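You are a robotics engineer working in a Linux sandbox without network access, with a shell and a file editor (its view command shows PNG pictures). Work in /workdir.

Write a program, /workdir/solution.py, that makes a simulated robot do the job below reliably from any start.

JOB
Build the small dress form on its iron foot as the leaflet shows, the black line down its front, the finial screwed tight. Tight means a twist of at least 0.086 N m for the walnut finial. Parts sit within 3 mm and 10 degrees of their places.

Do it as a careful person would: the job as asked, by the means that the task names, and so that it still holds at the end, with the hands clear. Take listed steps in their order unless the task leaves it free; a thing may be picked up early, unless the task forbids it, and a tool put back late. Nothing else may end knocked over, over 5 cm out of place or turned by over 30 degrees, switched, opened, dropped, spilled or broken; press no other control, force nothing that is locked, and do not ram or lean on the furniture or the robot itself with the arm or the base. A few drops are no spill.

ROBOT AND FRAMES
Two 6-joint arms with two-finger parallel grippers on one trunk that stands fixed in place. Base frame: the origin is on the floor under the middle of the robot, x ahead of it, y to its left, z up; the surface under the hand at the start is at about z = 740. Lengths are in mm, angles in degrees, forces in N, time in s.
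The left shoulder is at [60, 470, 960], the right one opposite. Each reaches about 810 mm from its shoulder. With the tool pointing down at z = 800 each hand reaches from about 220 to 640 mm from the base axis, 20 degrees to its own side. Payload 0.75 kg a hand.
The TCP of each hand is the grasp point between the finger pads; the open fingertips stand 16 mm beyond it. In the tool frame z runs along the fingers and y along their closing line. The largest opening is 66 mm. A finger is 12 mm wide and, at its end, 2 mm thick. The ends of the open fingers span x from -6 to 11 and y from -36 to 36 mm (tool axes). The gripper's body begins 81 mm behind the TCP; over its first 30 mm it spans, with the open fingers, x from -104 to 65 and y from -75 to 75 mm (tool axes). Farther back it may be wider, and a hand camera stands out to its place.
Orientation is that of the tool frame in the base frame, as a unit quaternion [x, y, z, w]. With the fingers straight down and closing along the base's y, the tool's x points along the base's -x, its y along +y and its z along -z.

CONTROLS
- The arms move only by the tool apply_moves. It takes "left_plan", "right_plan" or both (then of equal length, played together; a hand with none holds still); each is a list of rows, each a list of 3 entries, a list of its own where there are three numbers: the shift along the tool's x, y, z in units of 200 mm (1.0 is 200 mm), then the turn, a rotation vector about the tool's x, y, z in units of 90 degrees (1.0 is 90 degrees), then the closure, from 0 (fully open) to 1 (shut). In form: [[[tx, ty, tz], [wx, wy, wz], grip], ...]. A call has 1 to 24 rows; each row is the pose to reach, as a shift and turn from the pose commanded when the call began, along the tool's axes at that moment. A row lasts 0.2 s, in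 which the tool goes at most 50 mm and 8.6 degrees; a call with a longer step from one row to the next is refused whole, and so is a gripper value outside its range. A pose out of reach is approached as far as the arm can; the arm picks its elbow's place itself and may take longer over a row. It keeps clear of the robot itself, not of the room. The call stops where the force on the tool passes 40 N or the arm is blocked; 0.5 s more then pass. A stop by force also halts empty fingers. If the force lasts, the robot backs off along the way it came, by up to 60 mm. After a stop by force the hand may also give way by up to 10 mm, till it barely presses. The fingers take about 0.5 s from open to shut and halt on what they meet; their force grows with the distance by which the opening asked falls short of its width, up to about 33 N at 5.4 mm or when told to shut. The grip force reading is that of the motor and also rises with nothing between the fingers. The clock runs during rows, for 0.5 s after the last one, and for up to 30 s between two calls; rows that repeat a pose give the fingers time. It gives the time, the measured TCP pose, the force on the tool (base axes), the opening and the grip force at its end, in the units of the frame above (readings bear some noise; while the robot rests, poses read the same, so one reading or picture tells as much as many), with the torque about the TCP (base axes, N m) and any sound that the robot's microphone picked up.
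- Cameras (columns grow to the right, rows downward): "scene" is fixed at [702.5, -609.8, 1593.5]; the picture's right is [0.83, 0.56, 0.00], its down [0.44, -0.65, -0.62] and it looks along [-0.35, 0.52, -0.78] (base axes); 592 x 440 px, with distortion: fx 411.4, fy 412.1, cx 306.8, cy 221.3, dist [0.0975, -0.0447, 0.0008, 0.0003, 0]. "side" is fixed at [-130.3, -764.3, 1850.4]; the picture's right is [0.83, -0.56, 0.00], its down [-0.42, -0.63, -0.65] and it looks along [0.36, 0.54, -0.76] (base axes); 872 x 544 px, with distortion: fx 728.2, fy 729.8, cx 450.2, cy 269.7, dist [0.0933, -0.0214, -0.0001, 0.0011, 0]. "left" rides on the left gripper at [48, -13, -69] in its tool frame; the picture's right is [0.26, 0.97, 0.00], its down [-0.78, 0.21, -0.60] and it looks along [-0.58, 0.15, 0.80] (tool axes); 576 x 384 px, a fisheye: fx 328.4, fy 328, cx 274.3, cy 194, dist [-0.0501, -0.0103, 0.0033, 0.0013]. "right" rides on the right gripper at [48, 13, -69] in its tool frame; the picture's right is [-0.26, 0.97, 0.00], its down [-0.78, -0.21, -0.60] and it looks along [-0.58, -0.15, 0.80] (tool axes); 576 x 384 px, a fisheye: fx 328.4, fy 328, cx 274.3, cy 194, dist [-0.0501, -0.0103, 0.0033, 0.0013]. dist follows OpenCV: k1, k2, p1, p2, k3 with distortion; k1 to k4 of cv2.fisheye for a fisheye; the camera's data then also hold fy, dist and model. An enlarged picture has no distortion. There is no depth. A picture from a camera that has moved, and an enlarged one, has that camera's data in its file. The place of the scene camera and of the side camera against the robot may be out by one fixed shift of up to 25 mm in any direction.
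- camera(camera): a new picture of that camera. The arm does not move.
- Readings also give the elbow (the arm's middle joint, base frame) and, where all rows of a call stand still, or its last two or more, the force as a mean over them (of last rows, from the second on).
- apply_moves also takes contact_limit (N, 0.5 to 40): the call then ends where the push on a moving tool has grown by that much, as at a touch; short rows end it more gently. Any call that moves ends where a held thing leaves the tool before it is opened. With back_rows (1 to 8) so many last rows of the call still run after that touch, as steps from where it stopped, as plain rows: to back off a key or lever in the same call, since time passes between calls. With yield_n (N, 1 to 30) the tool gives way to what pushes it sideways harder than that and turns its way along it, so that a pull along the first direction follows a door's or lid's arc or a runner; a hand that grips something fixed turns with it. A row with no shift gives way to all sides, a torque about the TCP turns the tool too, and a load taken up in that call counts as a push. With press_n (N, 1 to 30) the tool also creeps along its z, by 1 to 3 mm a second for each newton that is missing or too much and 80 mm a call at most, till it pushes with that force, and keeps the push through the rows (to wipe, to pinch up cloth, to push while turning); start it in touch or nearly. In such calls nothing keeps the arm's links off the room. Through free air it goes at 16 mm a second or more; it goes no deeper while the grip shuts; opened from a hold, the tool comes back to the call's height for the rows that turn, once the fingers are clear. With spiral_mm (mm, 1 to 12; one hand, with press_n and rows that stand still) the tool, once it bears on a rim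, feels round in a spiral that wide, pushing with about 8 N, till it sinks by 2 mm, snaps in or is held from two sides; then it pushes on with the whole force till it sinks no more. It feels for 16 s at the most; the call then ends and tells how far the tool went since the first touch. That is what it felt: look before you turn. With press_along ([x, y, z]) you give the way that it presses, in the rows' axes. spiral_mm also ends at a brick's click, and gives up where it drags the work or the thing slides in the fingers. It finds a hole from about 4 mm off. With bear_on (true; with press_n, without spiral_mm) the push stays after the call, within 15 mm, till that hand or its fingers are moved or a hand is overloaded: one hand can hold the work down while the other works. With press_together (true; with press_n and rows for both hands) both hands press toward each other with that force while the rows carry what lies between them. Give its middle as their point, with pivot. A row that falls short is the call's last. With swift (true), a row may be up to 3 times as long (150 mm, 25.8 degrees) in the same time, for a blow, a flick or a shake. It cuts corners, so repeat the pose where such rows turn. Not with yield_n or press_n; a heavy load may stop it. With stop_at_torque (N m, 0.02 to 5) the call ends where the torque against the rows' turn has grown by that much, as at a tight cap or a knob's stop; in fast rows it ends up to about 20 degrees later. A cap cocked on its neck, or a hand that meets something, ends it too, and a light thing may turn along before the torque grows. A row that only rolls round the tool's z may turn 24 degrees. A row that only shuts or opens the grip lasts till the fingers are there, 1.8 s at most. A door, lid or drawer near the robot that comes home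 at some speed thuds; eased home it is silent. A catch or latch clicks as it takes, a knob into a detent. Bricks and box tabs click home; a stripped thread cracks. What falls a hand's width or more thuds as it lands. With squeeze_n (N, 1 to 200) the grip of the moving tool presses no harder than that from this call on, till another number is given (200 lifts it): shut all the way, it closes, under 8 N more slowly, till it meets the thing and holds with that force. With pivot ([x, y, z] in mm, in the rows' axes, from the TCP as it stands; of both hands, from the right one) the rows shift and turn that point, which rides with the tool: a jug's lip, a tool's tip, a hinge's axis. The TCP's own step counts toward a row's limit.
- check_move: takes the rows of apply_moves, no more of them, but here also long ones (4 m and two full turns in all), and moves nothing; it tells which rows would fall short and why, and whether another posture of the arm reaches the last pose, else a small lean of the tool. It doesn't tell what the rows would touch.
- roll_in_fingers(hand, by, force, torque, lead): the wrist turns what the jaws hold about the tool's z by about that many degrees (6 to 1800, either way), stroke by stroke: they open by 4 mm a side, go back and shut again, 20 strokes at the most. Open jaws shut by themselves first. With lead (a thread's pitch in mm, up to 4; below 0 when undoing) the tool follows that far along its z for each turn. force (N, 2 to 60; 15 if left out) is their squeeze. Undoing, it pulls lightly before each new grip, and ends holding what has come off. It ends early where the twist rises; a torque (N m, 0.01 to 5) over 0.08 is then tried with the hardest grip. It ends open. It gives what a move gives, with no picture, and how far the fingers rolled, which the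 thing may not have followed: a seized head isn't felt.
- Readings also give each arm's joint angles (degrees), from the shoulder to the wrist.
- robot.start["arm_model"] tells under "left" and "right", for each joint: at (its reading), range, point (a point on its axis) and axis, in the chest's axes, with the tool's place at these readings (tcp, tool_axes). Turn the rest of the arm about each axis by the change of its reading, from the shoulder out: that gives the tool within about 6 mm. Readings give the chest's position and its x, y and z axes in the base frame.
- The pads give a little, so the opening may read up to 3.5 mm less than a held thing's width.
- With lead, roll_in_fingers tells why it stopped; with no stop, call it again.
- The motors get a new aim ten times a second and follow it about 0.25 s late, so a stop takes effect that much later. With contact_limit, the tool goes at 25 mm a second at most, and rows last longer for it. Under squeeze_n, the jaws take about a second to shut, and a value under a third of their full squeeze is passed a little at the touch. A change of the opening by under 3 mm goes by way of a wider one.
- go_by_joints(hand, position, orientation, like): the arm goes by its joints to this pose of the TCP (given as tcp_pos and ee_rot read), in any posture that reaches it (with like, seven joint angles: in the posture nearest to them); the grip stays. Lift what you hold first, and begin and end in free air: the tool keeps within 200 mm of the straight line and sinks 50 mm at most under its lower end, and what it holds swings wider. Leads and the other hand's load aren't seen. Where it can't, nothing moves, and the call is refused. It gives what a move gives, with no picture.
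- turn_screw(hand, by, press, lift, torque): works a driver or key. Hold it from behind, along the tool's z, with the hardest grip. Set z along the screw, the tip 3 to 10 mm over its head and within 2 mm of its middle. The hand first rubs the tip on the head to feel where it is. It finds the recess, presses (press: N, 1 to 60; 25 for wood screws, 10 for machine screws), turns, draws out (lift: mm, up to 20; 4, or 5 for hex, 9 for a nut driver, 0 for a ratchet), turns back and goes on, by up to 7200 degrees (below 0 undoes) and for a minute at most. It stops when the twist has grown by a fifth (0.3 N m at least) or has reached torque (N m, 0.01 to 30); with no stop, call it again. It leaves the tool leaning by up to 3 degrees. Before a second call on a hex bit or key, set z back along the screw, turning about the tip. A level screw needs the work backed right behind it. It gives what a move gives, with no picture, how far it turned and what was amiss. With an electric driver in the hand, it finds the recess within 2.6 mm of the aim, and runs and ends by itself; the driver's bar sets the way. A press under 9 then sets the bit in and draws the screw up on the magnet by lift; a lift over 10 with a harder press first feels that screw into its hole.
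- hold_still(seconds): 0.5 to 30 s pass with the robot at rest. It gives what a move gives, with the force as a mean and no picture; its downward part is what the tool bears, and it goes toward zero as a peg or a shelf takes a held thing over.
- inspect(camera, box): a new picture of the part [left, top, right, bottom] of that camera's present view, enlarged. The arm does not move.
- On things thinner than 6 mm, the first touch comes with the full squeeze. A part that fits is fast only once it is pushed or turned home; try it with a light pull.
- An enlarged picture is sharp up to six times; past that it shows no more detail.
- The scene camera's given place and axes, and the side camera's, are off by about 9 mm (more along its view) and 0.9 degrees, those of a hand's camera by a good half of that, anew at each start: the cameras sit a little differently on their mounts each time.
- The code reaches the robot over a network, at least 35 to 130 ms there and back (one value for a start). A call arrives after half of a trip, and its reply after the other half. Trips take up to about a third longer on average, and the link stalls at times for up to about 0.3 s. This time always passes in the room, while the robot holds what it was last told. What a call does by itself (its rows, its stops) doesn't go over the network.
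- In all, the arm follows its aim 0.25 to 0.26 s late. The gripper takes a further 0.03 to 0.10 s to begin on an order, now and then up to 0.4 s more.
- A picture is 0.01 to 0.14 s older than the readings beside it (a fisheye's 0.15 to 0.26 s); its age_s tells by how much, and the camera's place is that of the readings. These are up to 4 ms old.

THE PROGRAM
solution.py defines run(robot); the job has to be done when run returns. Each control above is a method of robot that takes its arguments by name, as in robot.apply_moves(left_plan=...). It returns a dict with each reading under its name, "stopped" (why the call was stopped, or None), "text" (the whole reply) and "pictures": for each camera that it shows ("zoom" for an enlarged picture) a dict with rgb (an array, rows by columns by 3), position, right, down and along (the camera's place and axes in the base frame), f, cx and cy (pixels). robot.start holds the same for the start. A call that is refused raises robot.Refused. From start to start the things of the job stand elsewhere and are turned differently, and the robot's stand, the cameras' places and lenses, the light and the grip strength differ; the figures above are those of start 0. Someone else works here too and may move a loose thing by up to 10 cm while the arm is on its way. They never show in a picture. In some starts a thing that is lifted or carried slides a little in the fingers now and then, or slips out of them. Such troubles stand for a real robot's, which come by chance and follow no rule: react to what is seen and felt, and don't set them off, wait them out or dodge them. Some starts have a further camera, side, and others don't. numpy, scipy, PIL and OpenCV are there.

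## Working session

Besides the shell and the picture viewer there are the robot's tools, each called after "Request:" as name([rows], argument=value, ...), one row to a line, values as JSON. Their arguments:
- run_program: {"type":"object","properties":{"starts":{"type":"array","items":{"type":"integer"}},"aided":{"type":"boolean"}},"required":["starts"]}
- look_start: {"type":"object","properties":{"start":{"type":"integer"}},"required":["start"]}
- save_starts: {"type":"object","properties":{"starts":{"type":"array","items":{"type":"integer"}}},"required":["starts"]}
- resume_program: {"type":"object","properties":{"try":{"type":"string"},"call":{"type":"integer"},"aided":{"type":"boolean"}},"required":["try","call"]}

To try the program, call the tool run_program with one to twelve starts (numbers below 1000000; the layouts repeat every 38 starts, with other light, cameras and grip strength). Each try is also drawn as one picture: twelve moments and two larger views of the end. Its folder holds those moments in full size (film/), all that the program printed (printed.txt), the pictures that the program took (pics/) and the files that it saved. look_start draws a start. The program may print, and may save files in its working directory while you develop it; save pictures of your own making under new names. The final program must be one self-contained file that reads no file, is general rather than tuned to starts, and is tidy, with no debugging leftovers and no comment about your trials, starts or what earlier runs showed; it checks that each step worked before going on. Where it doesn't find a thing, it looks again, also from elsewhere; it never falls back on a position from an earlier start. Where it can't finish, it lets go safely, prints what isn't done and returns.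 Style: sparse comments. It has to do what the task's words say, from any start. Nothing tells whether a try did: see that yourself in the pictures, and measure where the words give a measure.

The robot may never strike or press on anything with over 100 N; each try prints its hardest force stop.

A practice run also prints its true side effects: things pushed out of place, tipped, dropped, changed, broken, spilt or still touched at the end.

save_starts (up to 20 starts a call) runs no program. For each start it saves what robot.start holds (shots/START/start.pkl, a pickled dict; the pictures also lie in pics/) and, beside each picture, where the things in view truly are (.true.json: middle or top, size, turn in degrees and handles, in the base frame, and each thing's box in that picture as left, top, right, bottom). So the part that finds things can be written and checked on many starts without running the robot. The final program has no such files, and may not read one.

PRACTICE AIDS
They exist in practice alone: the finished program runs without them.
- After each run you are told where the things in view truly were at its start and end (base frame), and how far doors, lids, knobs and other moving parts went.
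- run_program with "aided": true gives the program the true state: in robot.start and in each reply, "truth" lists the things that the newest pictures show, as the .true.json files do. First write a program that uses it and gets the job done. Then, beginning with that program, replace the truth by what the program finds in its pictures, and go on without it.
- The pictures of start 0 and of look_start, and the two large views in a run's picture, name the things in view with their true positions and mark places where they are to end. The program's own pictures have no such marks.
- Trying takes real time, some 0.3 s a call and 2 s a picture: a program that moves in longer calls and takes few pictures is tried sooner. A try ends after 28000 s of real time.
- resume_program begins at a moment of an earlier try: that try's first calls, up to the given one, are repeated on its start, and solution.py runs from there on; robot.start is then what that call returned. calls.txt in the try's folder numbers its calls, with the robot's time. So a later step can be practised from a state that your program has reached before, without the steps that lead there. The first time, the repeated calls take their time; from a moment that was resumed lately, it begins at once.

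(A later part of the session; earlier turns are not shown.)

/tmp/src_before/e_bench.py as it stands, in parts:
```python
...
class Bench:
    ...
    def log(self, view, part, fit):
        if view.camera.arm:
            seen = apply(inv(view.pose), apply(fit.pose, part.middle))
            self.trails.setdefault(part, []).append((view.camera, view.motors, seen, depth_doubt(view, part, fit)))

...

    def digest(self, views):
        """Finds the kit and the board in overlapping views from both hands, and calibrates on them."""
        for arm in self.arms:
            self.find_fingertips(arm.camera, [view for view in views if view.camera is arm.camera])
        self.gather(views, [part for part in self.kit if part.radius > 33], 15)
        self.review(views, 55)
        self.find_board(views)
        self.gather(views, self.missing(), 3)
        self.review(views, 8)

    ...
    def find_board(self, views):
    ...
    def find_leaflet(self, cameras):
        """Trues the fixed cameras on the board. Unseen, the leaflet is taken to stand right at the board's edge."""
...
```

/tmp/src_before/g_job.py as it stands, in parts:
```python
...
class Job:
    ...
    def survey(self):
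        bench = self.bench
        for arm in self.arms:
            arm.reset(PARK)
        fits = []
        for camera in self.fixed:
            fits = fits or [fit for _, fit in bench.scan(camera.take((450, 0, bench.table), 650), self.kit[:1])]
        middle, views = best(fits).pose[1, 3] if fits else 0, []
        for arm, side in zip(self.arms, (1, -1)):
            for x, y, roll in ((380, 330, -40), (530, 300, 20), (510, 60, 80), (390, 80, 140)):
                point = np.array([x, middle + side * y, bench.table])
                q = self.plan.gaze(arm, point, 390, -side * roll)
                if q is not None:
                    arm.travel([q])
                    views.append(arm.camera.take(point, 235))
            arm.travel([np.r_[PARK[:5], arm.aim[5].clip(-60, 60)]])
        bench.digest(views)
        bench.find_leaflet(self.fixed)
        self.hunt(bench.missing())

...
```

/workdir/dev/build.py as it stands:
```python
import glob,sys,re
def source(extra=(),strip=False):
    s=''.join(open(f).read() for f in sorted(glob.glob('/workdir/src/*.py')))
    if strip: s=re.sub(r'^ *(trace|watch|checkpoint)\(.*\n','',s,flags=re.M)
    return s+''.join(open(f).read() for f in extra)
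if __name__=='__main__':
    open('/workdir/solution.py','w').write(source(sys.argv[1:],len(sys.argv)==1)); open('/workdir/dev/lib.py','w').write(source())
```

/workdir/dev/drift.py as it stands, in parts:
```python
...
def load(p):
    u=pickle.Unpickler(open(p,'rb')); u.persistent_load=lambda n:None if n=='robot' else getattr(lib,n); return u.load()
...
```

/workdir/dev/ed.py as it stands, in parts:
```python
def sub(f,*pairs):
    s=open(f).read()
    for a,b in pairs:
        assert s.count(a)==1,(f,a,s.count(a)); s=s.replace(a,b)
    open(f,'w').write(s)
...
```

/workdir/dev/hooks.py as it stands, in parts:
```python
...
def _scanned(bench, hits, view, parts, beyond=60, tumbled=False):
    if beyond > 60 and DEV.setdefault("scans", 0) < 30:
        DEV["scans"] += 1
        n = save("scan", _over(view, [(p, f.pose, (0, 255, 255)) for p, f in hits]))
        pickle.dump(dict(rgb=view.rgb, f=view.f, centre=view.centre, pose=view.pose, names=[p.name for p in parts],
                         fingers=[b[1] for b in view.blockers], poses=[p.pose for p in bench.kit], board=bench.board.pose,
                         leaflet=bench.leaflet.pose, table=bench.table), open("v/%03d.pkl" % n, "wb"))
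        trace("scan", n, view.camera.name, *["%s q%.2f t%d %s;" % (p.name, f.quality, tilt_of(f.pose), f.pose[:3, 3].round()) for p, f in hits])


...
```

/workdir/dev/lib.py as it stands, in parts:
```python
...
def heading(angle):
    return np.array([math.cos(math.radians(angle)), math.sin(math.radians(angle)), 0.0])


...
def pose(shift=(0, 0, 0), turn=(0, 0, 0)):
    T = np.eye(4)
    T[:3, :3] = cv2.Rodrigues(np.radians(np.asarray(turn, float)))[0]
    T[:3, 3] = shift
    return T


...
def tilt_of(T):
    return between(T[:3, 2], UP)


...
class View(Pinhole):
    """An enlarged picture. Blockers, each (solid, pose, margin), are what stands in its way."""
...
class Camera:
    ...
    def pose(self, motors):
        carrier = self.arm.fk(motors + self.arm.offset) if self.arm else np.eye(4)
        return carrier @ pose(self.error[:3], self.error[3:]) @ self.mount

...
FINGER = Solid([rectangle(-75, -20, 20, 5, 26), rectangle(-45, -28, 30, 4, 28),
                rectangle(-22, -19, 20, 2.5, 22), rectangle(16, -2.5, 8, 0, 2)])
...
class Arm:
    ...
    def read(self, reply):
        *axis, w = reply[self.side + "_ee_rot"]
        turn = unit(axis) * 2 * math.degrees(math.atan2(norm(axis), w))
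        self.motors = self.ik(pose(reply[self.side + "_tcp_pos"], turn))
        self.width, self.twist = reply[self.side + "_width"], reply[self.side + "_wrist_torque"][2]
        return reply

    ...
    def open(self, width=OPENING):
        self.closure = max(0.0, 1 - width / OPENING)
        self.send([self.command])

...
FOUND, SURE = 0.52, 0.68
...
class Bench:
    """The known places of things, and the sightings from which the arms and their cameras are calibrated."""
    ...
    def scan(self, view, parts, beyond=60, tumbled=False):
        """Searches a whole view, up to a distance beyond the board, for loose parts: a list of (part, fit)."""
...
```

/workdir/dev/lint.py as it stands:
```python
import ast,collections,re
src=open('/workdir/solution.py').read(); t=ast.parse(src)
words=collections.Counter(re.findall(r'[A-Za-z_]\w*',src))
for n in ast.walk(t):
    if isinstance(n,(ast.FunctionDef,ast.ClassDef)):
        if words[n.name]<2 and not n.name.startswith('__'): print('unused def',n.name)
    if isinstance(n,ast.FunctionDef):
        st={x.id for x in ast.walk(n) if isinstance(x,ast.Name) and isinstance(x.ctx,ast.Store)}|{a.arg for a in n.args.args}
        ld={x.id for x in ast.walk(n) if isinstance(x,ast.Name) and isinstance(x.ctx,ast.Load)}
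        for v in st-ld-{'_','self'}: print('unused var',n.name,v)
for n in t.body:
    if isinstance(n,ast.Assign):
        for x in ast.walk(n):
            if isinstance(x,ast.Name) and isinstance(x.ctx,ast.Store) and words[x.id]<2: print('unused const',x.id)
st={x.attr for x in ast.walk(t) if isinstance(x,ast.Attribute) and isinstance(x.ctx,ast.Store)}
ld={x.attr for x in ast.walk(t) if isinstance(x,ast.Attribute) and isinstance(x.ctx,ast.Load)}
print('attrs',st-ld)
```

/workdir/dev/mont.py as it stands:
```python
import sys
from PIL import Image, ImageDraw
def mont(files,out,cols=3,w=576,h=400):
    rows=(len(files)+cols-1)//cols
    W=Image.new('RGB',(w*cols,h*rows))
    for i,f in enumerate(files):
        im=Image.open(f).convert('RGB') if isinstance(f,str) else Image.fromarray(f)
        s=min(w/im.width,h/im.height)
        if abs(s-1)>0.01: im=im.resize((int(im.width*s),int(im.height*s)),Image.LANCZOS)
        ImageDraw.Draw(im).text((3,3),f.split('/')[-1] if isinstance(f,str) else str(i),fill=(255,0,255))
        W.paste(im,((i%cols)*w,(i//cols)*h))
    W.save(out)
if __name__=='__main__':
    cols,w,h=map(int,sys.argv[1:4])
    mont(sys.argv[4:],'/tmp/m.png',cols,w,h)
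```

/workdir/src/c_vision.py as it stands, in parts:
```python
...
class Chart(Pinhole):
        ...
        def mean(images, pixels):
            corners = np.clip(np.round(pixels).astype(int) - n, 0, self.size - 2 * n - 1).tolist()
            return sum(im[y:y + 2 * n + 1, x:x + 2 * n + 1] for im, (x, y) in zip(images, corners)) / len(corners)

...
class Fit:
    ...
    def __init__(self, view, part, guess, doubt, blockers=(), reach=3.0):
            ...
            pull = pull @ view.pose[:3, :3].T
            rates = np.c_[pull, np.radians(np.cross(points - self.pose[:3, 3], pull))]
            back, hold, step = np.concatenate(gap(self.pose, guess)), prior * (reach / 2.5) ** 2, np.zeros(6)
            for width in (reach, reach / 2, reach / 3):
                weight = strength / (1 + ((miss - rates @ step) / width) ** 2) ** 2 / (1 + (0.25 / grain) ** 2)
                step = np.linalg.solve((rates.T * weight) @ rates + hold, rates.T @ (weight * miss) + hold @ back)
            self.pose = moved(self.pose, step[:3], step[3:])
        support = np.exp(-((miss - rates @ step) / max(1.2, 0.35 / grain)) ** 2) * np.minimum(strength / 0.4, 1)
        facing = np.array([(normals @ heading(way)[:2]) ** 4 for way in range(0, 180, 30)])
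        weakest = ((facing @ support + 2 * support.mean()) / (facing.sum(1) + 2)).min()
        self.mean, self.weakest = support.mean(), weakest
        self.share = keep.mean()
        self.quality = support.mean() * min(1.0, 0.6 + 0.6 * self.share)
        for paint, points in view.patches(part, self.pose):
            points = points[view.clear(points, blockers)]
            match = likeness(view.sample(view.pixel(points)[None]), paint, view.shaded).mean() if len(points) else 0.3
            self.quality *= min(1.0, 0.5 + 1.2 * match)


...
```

View /tmp/m.png

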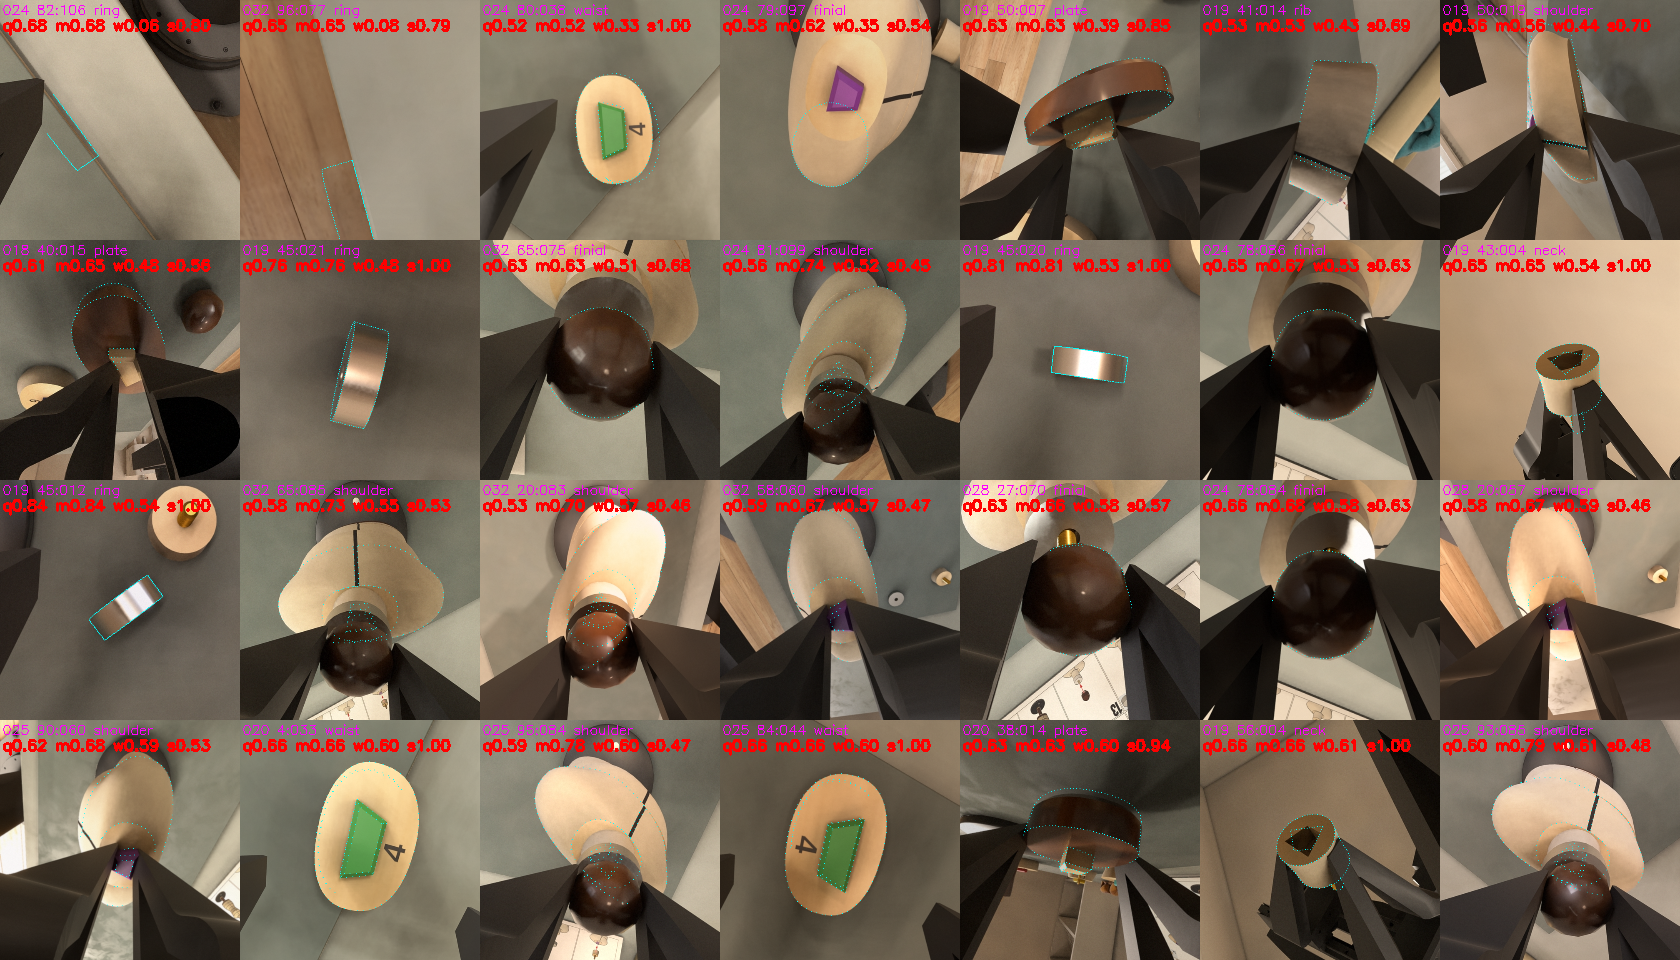

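```bash
cd /workdir && python3 - <<'E'
import sys; sys.path.insert(0,'dev')
from ed import *
sub('src/c_vision.py',("""        facing = np.array([(normals @ heading(way)[:2]) ** 4 for way in range(0, 180, 30)])
        weakest = ((facing @ support + 2 * support.mean()) / (facing.sum(1) + 2)).min()
        self.mean, self.weakest = support.mean(), weakest
        self.share = keep.mean()
        self.quality = support.mean() * min(1.0, 0.6 + 0.6 * self.share)
""","""        self.share, self.quality = keep.mean(), support.mean()
        if part.round:  # Seen from the side it is a plain oblong, which any two parallel lines would half match.
            facing = np.array([(normals @ heading(way)[:2]) ** 4 for way in range(0, 180, 30)])
            self.quality = min(self.quality, *(facing @ support + 2 * self.quality) / (facing.sum(1) + 2) + 0.3)
        self.quality *= min(1.0, 0.6 + 0.6 * self.share)
"""))
E
python3 dev/build.py dev/hooks.py; cat dev/t_survey.py; cat dev/common.py; ls runs/032_start96/pics | head -30
```

```text
import sys; sys.path.insert(0,'/workdir/dev')
from common import *
import glob,lib
class R: pass
def pic(f):
    d=json.load(open(f[:-3]+'json')); d['rgb']=cv2.imread(f)[...,::-1].copy(); return d
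def views_of(run):
    st=int(run.split('start')[1]); r=R(); d=f'/workdir/runs/{run}'
    r.start=pickle.load(open(d+'/start.pkl' if os.path.exists(d+'/start.pkl') else f'/workdir/shots/{st}/start.pkl','rb'))
    j=Job(r); V=[]
    for f in sorted(glob.glob(d+'/pics/0*_zoom.png'))[:11]:
        s=pic(f)
        if any(norm(np.subtract(s['position'],c.lens['position']))<1 for c in j.fixed):
            if V: break
            continue
        a=j.arms[len(V)//4]; a.motors=a.ik(campose(s)@inv(a.camera.mount)); v=View(s,a.camera); v.rgb=s['rgb']; V.append(v)
    return st,j,V
def report(b,tr):
    o=[]
    for p in b.kit:
        if p.pose is None: o.append(p.name+':MISSING'); continue
        t=tr[p.name]; e=norm(apply(p.pose,(p.corners.min(0)+p.corners.max(0))/2)[:2]-t['centre'][:2]); y=wrap(yaw_of(p.pose)-t['yaw'])*p.keyed; k=tilt_of(p.pose)
        if e>9 or abs(y)>6 or abs(k-t['tilt'])>5: o.append('%s:%.0f,Y%.0f,T%.0f/%d'%(p.name,e,y,k,t['tilt']))
    return ' '.join(o)
if __name__=='__main__':
  verbose='-v' in sys.argv; ims=[]; lib.trace=print
  if verbose:
    sc=Bench.scan
    def scan(s,view,*a,**k):
        h=sc(s,view,*a,**k); print('  v',V.index(view),' '.join('%s%s(%.2f z%.0f)'%(p.name[:4],'' if norm(f.pose[:2,3]-tr[p.name]['centre'][:2])<40 else '-FALSE',f.quality,f.pose[2,3]) for p,f in h)); return h
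    Bench.scan=scan
  for run in [a for a in sys.argv[1:] if a!='-v']:
    st,j,V=views_of(os.path.basename(run)); b=j.bench; tr=truth(st); t0=time.time(); b.digest(V)
    print(st,'t %.1f'%(time.time()-t0),'board',b.board.pose[:2,3]-tr['board']['centre'][:2],round(yaw_of(b.board.pose)-90-tr['board']['yaw'],1),'table %.1f'%b.table,report(b,tr))
    for a in j.arms: print('     ',a.offset,a.camera.error)
    ims=[overlay(v.rgb,v,[(p,T,p.name) for p,T in b.standing()]+[(b.board,b.board.pose)]) for v in V]
  mont(ims[:8],'/tmp/m.png',4,440,440)
import sys,pickle,json,os,time
sys.path.insert(0,'/workdir/dev')
import build; open('/tmp/lib%d'%os.getpid(),'w').write(build.source()); os.replace('/tmp/lib%d'%os.getpid(),'/workdir/dev/lib.py')
from lib import *
from mont import mont
np.set_printoptions(precision=2,suppress=True,linewidth=170)
def campose(s):
    T=np.eye(4); u,_,v=np.linalg.svd(np.c_[s['right'],s['down'],s['along']]); T[:3,:3]=u@v; T[:3,3]=s['position']; return T
KEY={'foot':'iron foot','column':'column','plate':'plate','hem':'hem section','hip':'hip','belly':'belly','waist':'waist','rib':'rib','bust':'bust','shoulder':'shoulder','neck':'linen neck','ring':'ring','finial':'finial','board':'work board','leaflet':'leaflet'}
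def truth(start):
    out={}
    for c in('scene','side','left','right'):
        f=f'/workdir/shots/{start%38}/pics/000_{c}.true.json'
        if os.path.exists(f):
            for t in json.load(open(f))['things']:
                for k,v in KEY.items():
                    if v in t['name']: out[k]=t
    return out
def overlay(rgb,view,items,blockers=()):
    im=np.ascontiguousarray(rgb).copy()
    for part,T,*lab in items:
        p,px,_=view.outline(part,T,200); k=view.clear(p,blockers)
        for x,y in np.round(px[k]).astype(int): im[y,x]=(0,255,255)
        if lab: cv2.putText(im,lab[0],tuple(np.clip(view.pixel(T[:3,3])+[-25,-18],[0,10],view.size-[80,5]).astype(int).tolist()),0,.4,(255,0,255))
    return im
000_left.json
000_left.png
000_right.json
000_right.png
000_scene.json
000_scene.png
000_side.json
000_side.png
003_zoom.json
003_zoom.png
004_zoom.json
004_zoom.png
007_zoom.json
007_zoom.png
011_zoom.json
011_zoom.png
013_zoom.json
013_zoom.png
015_zoom.json
015_zoom.png
019_zoom.json
019_zoom.png
023_zoom.json
023_zoom.png
026_zoom.json
026_zoom.png
028_zoom.json
028_zoom.png
031_zoom.json
031_zoom.png
```

Request:
save_starts(starts=[20,21,22,23,24,25,26,27,28,29])

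```text
shots/20: start.pkl, pics/000_scene.true.json, pics/000_right.true.json, pics/000_left.true.json, pics/000_side.true.json
shots/21: start.pkl, pics/000_scene.true.json, pics/000_right.true.json, pics/000_left.true.json, pics/000_side.true.json
shots/22: start.pkl, pics/000_scene.true.json, pics/000_right.true.json, pics/000_left.true.json, pics/000_side.true.json
shots/23: start.pkl, pics/000_scene.true.json, pics/000_right.true.json, pics/000_left.true.json, pics/000_side.true.json
shots/24: start.pkl, pics/000_scene.true.json, pics/000_right.true.json, pics/000_left.true.json, pics/000_side.true.json
shots/25: start.pkl, pics/000_scene.true.json, pics/000_right.true.json, pics/000_left.true.json, pics/000_side.true.json
shots/26: start.pkl, pics/000_scene.true.json, pics/000_right.true.json, pics/000_left.true.json, pics/000_side.true.json
shots/27: start.pkl, pics/000_scene.true.json, pics/000_right.true.json, pics/000_left.true.json, pics/000_side.true.json
shots/28: start.pkl, pics/000_scene.true.json, pics/000_right.true.json, pics/000_left.true.json, pics/000_side.true.json
shots/29: start.pkl, pics/000_scene.true.json, pics/000_right.true.json, pics/000_left.true.json, pics/000_side.true.json
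```

```bash
cd /workdir && python3 dev/t_survey.py -v 032_start96
```

```text
tips 96.33461366203413 [ 1.14 -1.23 -8.92] [-0.18 -0.12  0.42]
tips 96.89746948392528 [ 1.39 -1.86 -7.09] [-0.03 -0.17  0.4 ]
  v 0 colu(0.76 z736) hip(0.76 z745) wais(0.66 z754) bust(0.78 z754)
  v 1 wais(0.67 z753)
  v 2 foot(0.87 z755) foot(0.87 z755) shou(0.77 z758)
  v 3 wais(0.82 z742)
  v 4 hem(0.82 z752) hem(0.82 z752) rib(0.75 z751)
  v 5 bell(0.77 z746) bell(0.77 z745) rib(0.68 z728)
  v 6 plat(0.66 z745) plat(0.70 z741)
  v 7 
  v 0 
  v 1 
  v 2 neck(0.82 z739) ring-FALSE(0.66 z686)
  v 3 neck(0.77 z741) neck(0.77 z741) ring-FALSE(0.70 z708) ring(0.64 z748) fini(0.99 z740)
  v 4 
  v 5 neck(0.82 z742) ring-FALSE(0.65 z714) ring-FALSE(0.65 z715)
  v 6 
  v 7 fini(0.99 z738)
96 t 14.4 board [ 1.06 -3.2 ] -0.3 table 740.4 
      [-1.54 -0.14 -0.02  3.68 -0.94 -2.24] [ 0.07  0.02  0.06 -0.    0.06 -0.01]
      [-0.86  0.02 -0.33  2.06  0.84  0.98] [-0.   -0.01  0.01  0.16  0.03  0.01]
```

View /tmp/m.png

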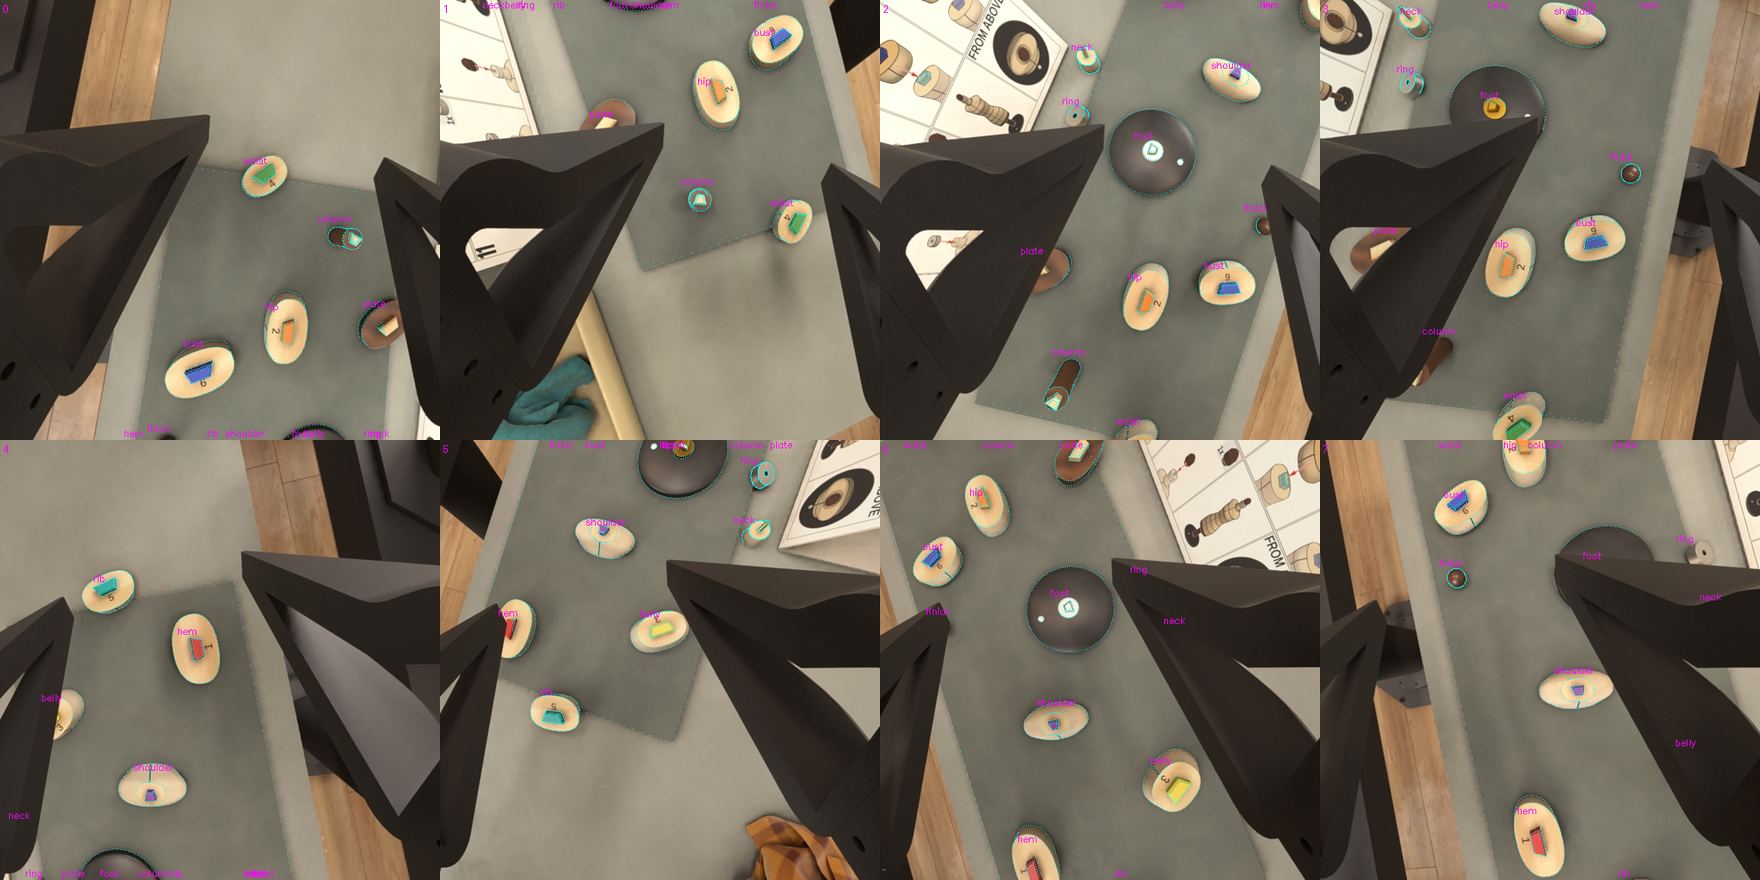

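```bash
cd /workdir && python3 - <<'E'
import sys; sys.path.insert(0,'dev')
from ed import *
sub('src/e_bench.py',('''    def digest(self, views):
        """Finds the kit and the board in overlapping views from both hands, and calibrates on them."""
''','''    def digest(self, views, fixed):
        """Finds the kit and the board in overlapping views from both hands, and calibrates on them."""
'''),("""        self.find_board(views)
""","""        self.find_board(views)
        self.find_leaflet(fixed)
"""))
sub('src/g_job.py',("""        bench.digest(views)
        bench.find_leaflet(self.fixed)
""","""        bench.digest(views, self.fixed)
"""))
sub('dev/t_survey.py',("t0=time.time(); b.digest(V)","""t0=time.time()
    import re
    m=re.search(r'leaflet \\[(.*)\\] (\\S+)',open('/workdir/runs/%s/log.txt'%os.path.basename(run)).read())
    b.find_leaflet=lambda c: setattr(b.leaflet,'pose',pose(list(map(float,m[1].split())),(0,0,float(m[2]))))
    b.digest(V,[])"""))
E
grep -n "digest\|find_leaflet" dev/t_mock.py dev/t_edge.py; python3 dev/t_survey.py -v 032_start96 | tail -12; ls -d runs/02[458]_* runs/032_* | while read r; do [ -f $r/pics/003_zoom.png ] && [ -f $r/start.pkl ] && echo $r; done > /tmp/list; wc -l /tmp/list; (python3 dev/t_survey.py $(sed -n '1~2p' /tmp/list) > /tmp/s1 2>&1 & python3 dev/t_survey.py $(sed -n '2~2p' /tmp/list) > /tmp/s2 2>&1; wait); grep -hE "board|Error" /tmp/s1 /tmp/s2
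```

```text
  v 7 
  v 0 
  v 1 
  v 2 neck(0.82 z739) ring-FALSE(0.69 z710)
  v 3 neck(0.77 z741) neck(0.77 z741) ring-FALSE(0.70 z708) ring(0.64 z748) fini(0.99 z740)
  v 4 
  v 5 neck(0.82 z742) ring-FALSE(0.65 z715) ring-FALSE(0.65 z715)
  v 6 
  v 7 fini(0.99 z738)
96 t 12.4 board [ 1.06 -3.2 ] -0.3 table 740.4 
      [-1.54 -0.14 -0.02  3.68 -0.94 -2.24] [ 0.07  0.02  0.06 -0.    0.06 -0.01]
      [-0.86  0.02 -0.33  2.06  0.84  0.98] [-0.   -0.01  0.01  0.16  0.03  0.01]
30 /tmp/list
77 t 10.2 board [ 0.71 -2.06] 0.3 table 739.4 
79 t 16.3 board [ 2.75 -1.67] -0.6 table 738.9 
81 t 13.6 board [ 2.56 -2.31] -0.8 table 741.8 column:6,Y-106,T0/0
83 t 10.8 board [-1.03 -0.09] -0.0 table 740.7 foot:2,Y11,T0/0
85 t 12.5 board [ 4.6  -4.27] -0.2 table 741.5 
87 t 15.5 board [-1.95 -1.33] -0.6 table 739.1 ring:3,Y-0,T13/0
76 t 12.9 board [0.42 0.54] -0.0 table 738.9 
82 t 10.2 board [-2.77 -0.96] -0.3 table 740.6 
84 t 16.0 board [-6.33 -1.56] -0.5 table 741.5 belly:12,Y-1,T14/14 rib:10,Y-0,T0/0 shoulder:10,Y-1,T0/0 neck:11,Y0,T0/0
90 t 15.2 board [2.14 5.08] 0.0 table 741.0 hem:5,Y-5,T4/11 belly:MISSING
92 t 12.1 board [ 3.97 -5.83] -0.7 table 739.3 column:9,Y-5,T0/0 hem:7,Y0,T6/0
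94 t 8.5 board [-0.36 -3.14] -0.2 table 742.5 
20 t 16.7 board [3.72 2.25] -0.1 table 742.9 
20 t 15.2 board [3.58 0.74] -0.2 table 741.5 
65 t 8.7 board [3.91 0.48] 0.4 table 740.3 ring:6,Y-0,T0/25
78 t 11.5 board [ 3.76 -2.82] -0.3 table 739.4 waist:MISSING
80 t 18.2 board [ 1.24 -0.04] 0.0 table 739.4 
82 t 10.8 board [-2.58 -1.53] -0.2 table 739.5 
84 t 18.3 board [-5.76 -1.7 ] -0.5 table 741.5 belly:12,Y-1,T14/14 rib:10,Y-0,T0/0 shoulder:9,Y-1,T0/0 neck:11,Y0,T0/0
86 t 14.8 board [ 3.08 11.29] 0.2 table 740.1 column:9,Y-36,T90/90
88 t 10.3 board [ 3.11 -3.38] -0.6 table 741.9 column:9,Y-2,T0/0 waist:9,Y0,T0/0
79 t 14.6 board [ 2.43 -1.74] -0.6 table 738.6 
83 t 9.8 board [-0.57 -1.71] -0.1 table 741.3 
89 t 11.8 board [-1.17  1.3 ] 0.5 table 740.2 belly:MISSING
91 t 12.9 board [3.88 2.36] 0.4 table 741.3 shoulder:9,Y1,T13/12
93 t 11.2 board [-3.79 -0.79] 0.5 table 739.4 
95 t 14.5 board [-3.82 -0.51] 0.3 table 740.5 
27 t 8.9 board [4.98 0.31] 0.5 table 739.8 column:4,Y7,T0/0
58 t 10.3 board [ 2.15 -0.13] -0.4 table 741.5 
96 t 10.2 board [ 1.06 -3.2 ] -0.3 table 740.4 
```

```bash
cd /workdir && for r in 024_start78 025_start89 025_start90; do grep -m1 hunted runs/$r/log.txt | cut -c1-150; done; cat > dev/t_rescan.py <<'E'
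import sys; sys.path.insert(0,'/workdir/dev')
from common import *
import lib,types,glob,re
lib.trace=lambda *a:0
for run in sys.argv[1:]:
  for line in open(f'/workdir/{run}/log.txt'):
    m=re.search(r'scan (\d+) (\w+) (.*(ring|finial|neck|column).*)',line)
    if not m: continue
    try: d=pickle.load(open(f'/workdir/{run}/v/%03d.pkl'%int(m[1]),'rb'))
    except Exception: continue
    cam=types.SimpleNamespace(arm=None,pose=lambda m:d['pose']); v=View(dict(rgb=d['rgb'],f=d['f'],cx=d['centre'][0],cy=d['centre'][1]),cam); v.blockers=[(FINGER,T,1.5) for T in d['fingers']]
    b=Bench([]); b.board.pose,b.leaflet.pose,b.table=d['board'],d['leaflet'],d['table']
    for p,T in zip(b.kit,d['poses']): p.pose=T
    parts=[p for p in b.kit if p.name in d['names']]
    print(run[5:],m[1],m[2],'WAS',re.sub(r' +',' ',m[3])[:110])
    for tumbled in (False,True):
        h=b.scan(v,parts,250,tumbled)
        print('        NOW',*["%s q%.2f t%d %s;" % (p.name, f.quality, tilt_of(f.pose), f.pose[:3, 3].round().astype(int).tolist()) for p, f in h])
        if any(f.quality>SURE for _,f in h): break
E
python3 dev/t_rescan.py runs/032_* runs/024_start8[24] runs/028_* 2>&1 | cut -c1-170 | head -90
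```

```text
  58.3 c34 hunted [('waist', (array([334.2, 343.2, 745.7]), 11))]
  40.1 c30 hunted [('belly', (array([ 623.4, -298.7,  748.7]), 0)), ('waist', (array([599.8, 175.8, 748.8]), 0))]
  41.5 c27 hunted [('belly', (array([ 601.3, -196.8,  749.9]), 0))]
032_start20 9 right WAS ring q0.93 t0 [ 506. -335. 755.];
        NOW ring q0.93 t0 [506, -335, 755];
032_start58 7 right WAS ring q0.89 t0 [ 506. -339. 758.];
        NOW ring q0.89 t0 [506, -339, 758];
032_start65 64 scene WAS ring q0.91 t0 [ 414. -246. 746.];
        NOW ring q0.91 t0 [414, -246, 746];
032_start96 10 side WAS ring q0.67 t27 [ 777. -407. 751.];
        NOW ring q0.67 t27 [777, -407, 751];
        NOW
032_start96 12 side WAS ring q0.61 t28 [ 258. -491. 753.];
        NOW ring q0.61 t28 [258, -491, 753];
        NOW
032_start96 81 scene WAS ring q0.62 t70 [ 695. -123. 757.]; ring q0.72 t105 [ 354. -415. 809.]; ring q0.62 t71 [ 690. -128. 762.];
        NOW
        NOW ring q0.72 t105 [354, -415, 809];
032_start96 91 right WAS ring q0.83 t26 [633. -20. 747.]; ring q0.83 t26 [633. -20. 747.];
        NOW ring q0.83 t26 [633, -20, 747]; ring q0.83 t26 [633, -20, 747];
024_start82 84 right WAS finial q0.63 t2 [ 349. -166. 738.];
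        NOW finial q0.63 t2 [349, -166, 738];
        NOW finial q0.63 t2 [349, -166, 738];
024_start82 85 right WAS finial q0.63 t2 [ 349. -166. 738.];
        NOW finial q0.63 t2 [349, -166, 738];
        NOW finial q0.63 t2 [349, -166, 738];
024_start82 105 side WAS ring q0.64 t92 [274. 142. 783.];
        NOW
        NOW
024_start84 90 right WAS finial q0.67 t1 [ 503. -293. 740.];
        NOW finial q0.67 t1 [503, -293, 740];
        NOW finial q0.67 t1 [503, -293, 740];
024_start84 91 right WAS finial q0.67 t1 [ 503. -293. 740.];
        NOW finial q0.67 t1 [503, -293, 740];
        NOW finial q0.67 t1 [503, -293, 740];
024_start84 99 side WAS ring q0.61 t98 [ 513. -319. 758.];
        NOW
        NOW ring q0.61 t98 [513, -319, 758];
```

```bash
cd /workdir && cat dev/mock.sh; time (dev/mock.sh 0 29 | grep built)
```

```text
#!/bin/bash
# usage: mock.sh first last [flags]
a=$1; b=$2; shift 2; m=$(( (a+b)/2 ))
timeout 550 python3 /workdir/dev/t_mock.py "$@" $(seq $a $m) > /tmp/a.txt 2>&1 &
timeout 550 python3 /workdir/dev/t_mock.py "$@" $(seq $((m+1)) $b) > /tmp/b.txt 2>&1; wait
cat /tmp/a.txt /tmp/b.txt | cut -c1-260
0 built 13 True t 649 
1 built 13 True t 684 
2 built 13 True t 733 
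3 built 13 True t 685 
4 built 13 True t 727 the ring has shifted in the fingers
5 built 13 True t 759 
6 built 13 True t 674 
7 built 13 True t 764 
8 built 13 True t 726 the column has shifted in the fingers
9 built 13 True t 740 the neck has shifted in the fingers
10 built 13 True t 672 
11 built 13 True t 750 
12 built 13 True t 744 
13 built 13 True t 679 
14 built 13 True t 687 
15 built 13 True t 714 
16 built 13 True t 727 
17 built 13 True t 739 
18 built 13 True t 743 
19 built 13 True t 731 
20 built 13 True t 649 
21 built 13 True t 684 
22 built 13 True t 733 
23 built 13 True t 685 
24 built 13 True t 727 the ring has shifted in the fingers
25 built 13 True t 759 
26 built 13 True t 674 
27 built 13 True t 764 
28 built 13 True t 726 the column has shifted in the fingers
29 built 13 True t 740 the neck has shifted in the fingers
real	1m52.724s
user	3m42.177s
sys	0m0.285s
```

```bash
cd /workdir && grep -n "%20\|% 20" dev/t_mock.py; sed -i 's/%20/%30/' dev/t_mock.py; dev/mock.sh 20 29 | grep -E "built|Error"; python3 dev/build.py; awk 'length>120' solution.py; python3 dev/lint.py; grep -nE "trace|watch|checkpoint|DEV|pickle|open\(\"" solution.py; wc -l solution.py
```

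```text
50:    j=world(seed%20)
20 built 13 True t 748 
21 built 13 True t 772 the neck has shifted in the fingers
22 built 13 True t 747 
23 built 13 True t 704 the plate has shifted in the fingers
24 built 13 True t 693 
25 built 13 True t 675 
26 built 13 True t 709 
27 built 13 True t 692 
28 built 13 True t 714 
29 built 13 True t 738 
unused var edges_from eye
attrs set()
61:    c = (np.trace(R) - 1) / 2
2005 solution.py
```

```bash
cd /workdir && cp solution.py dev/final_b.py
```

```text
(no output)
```

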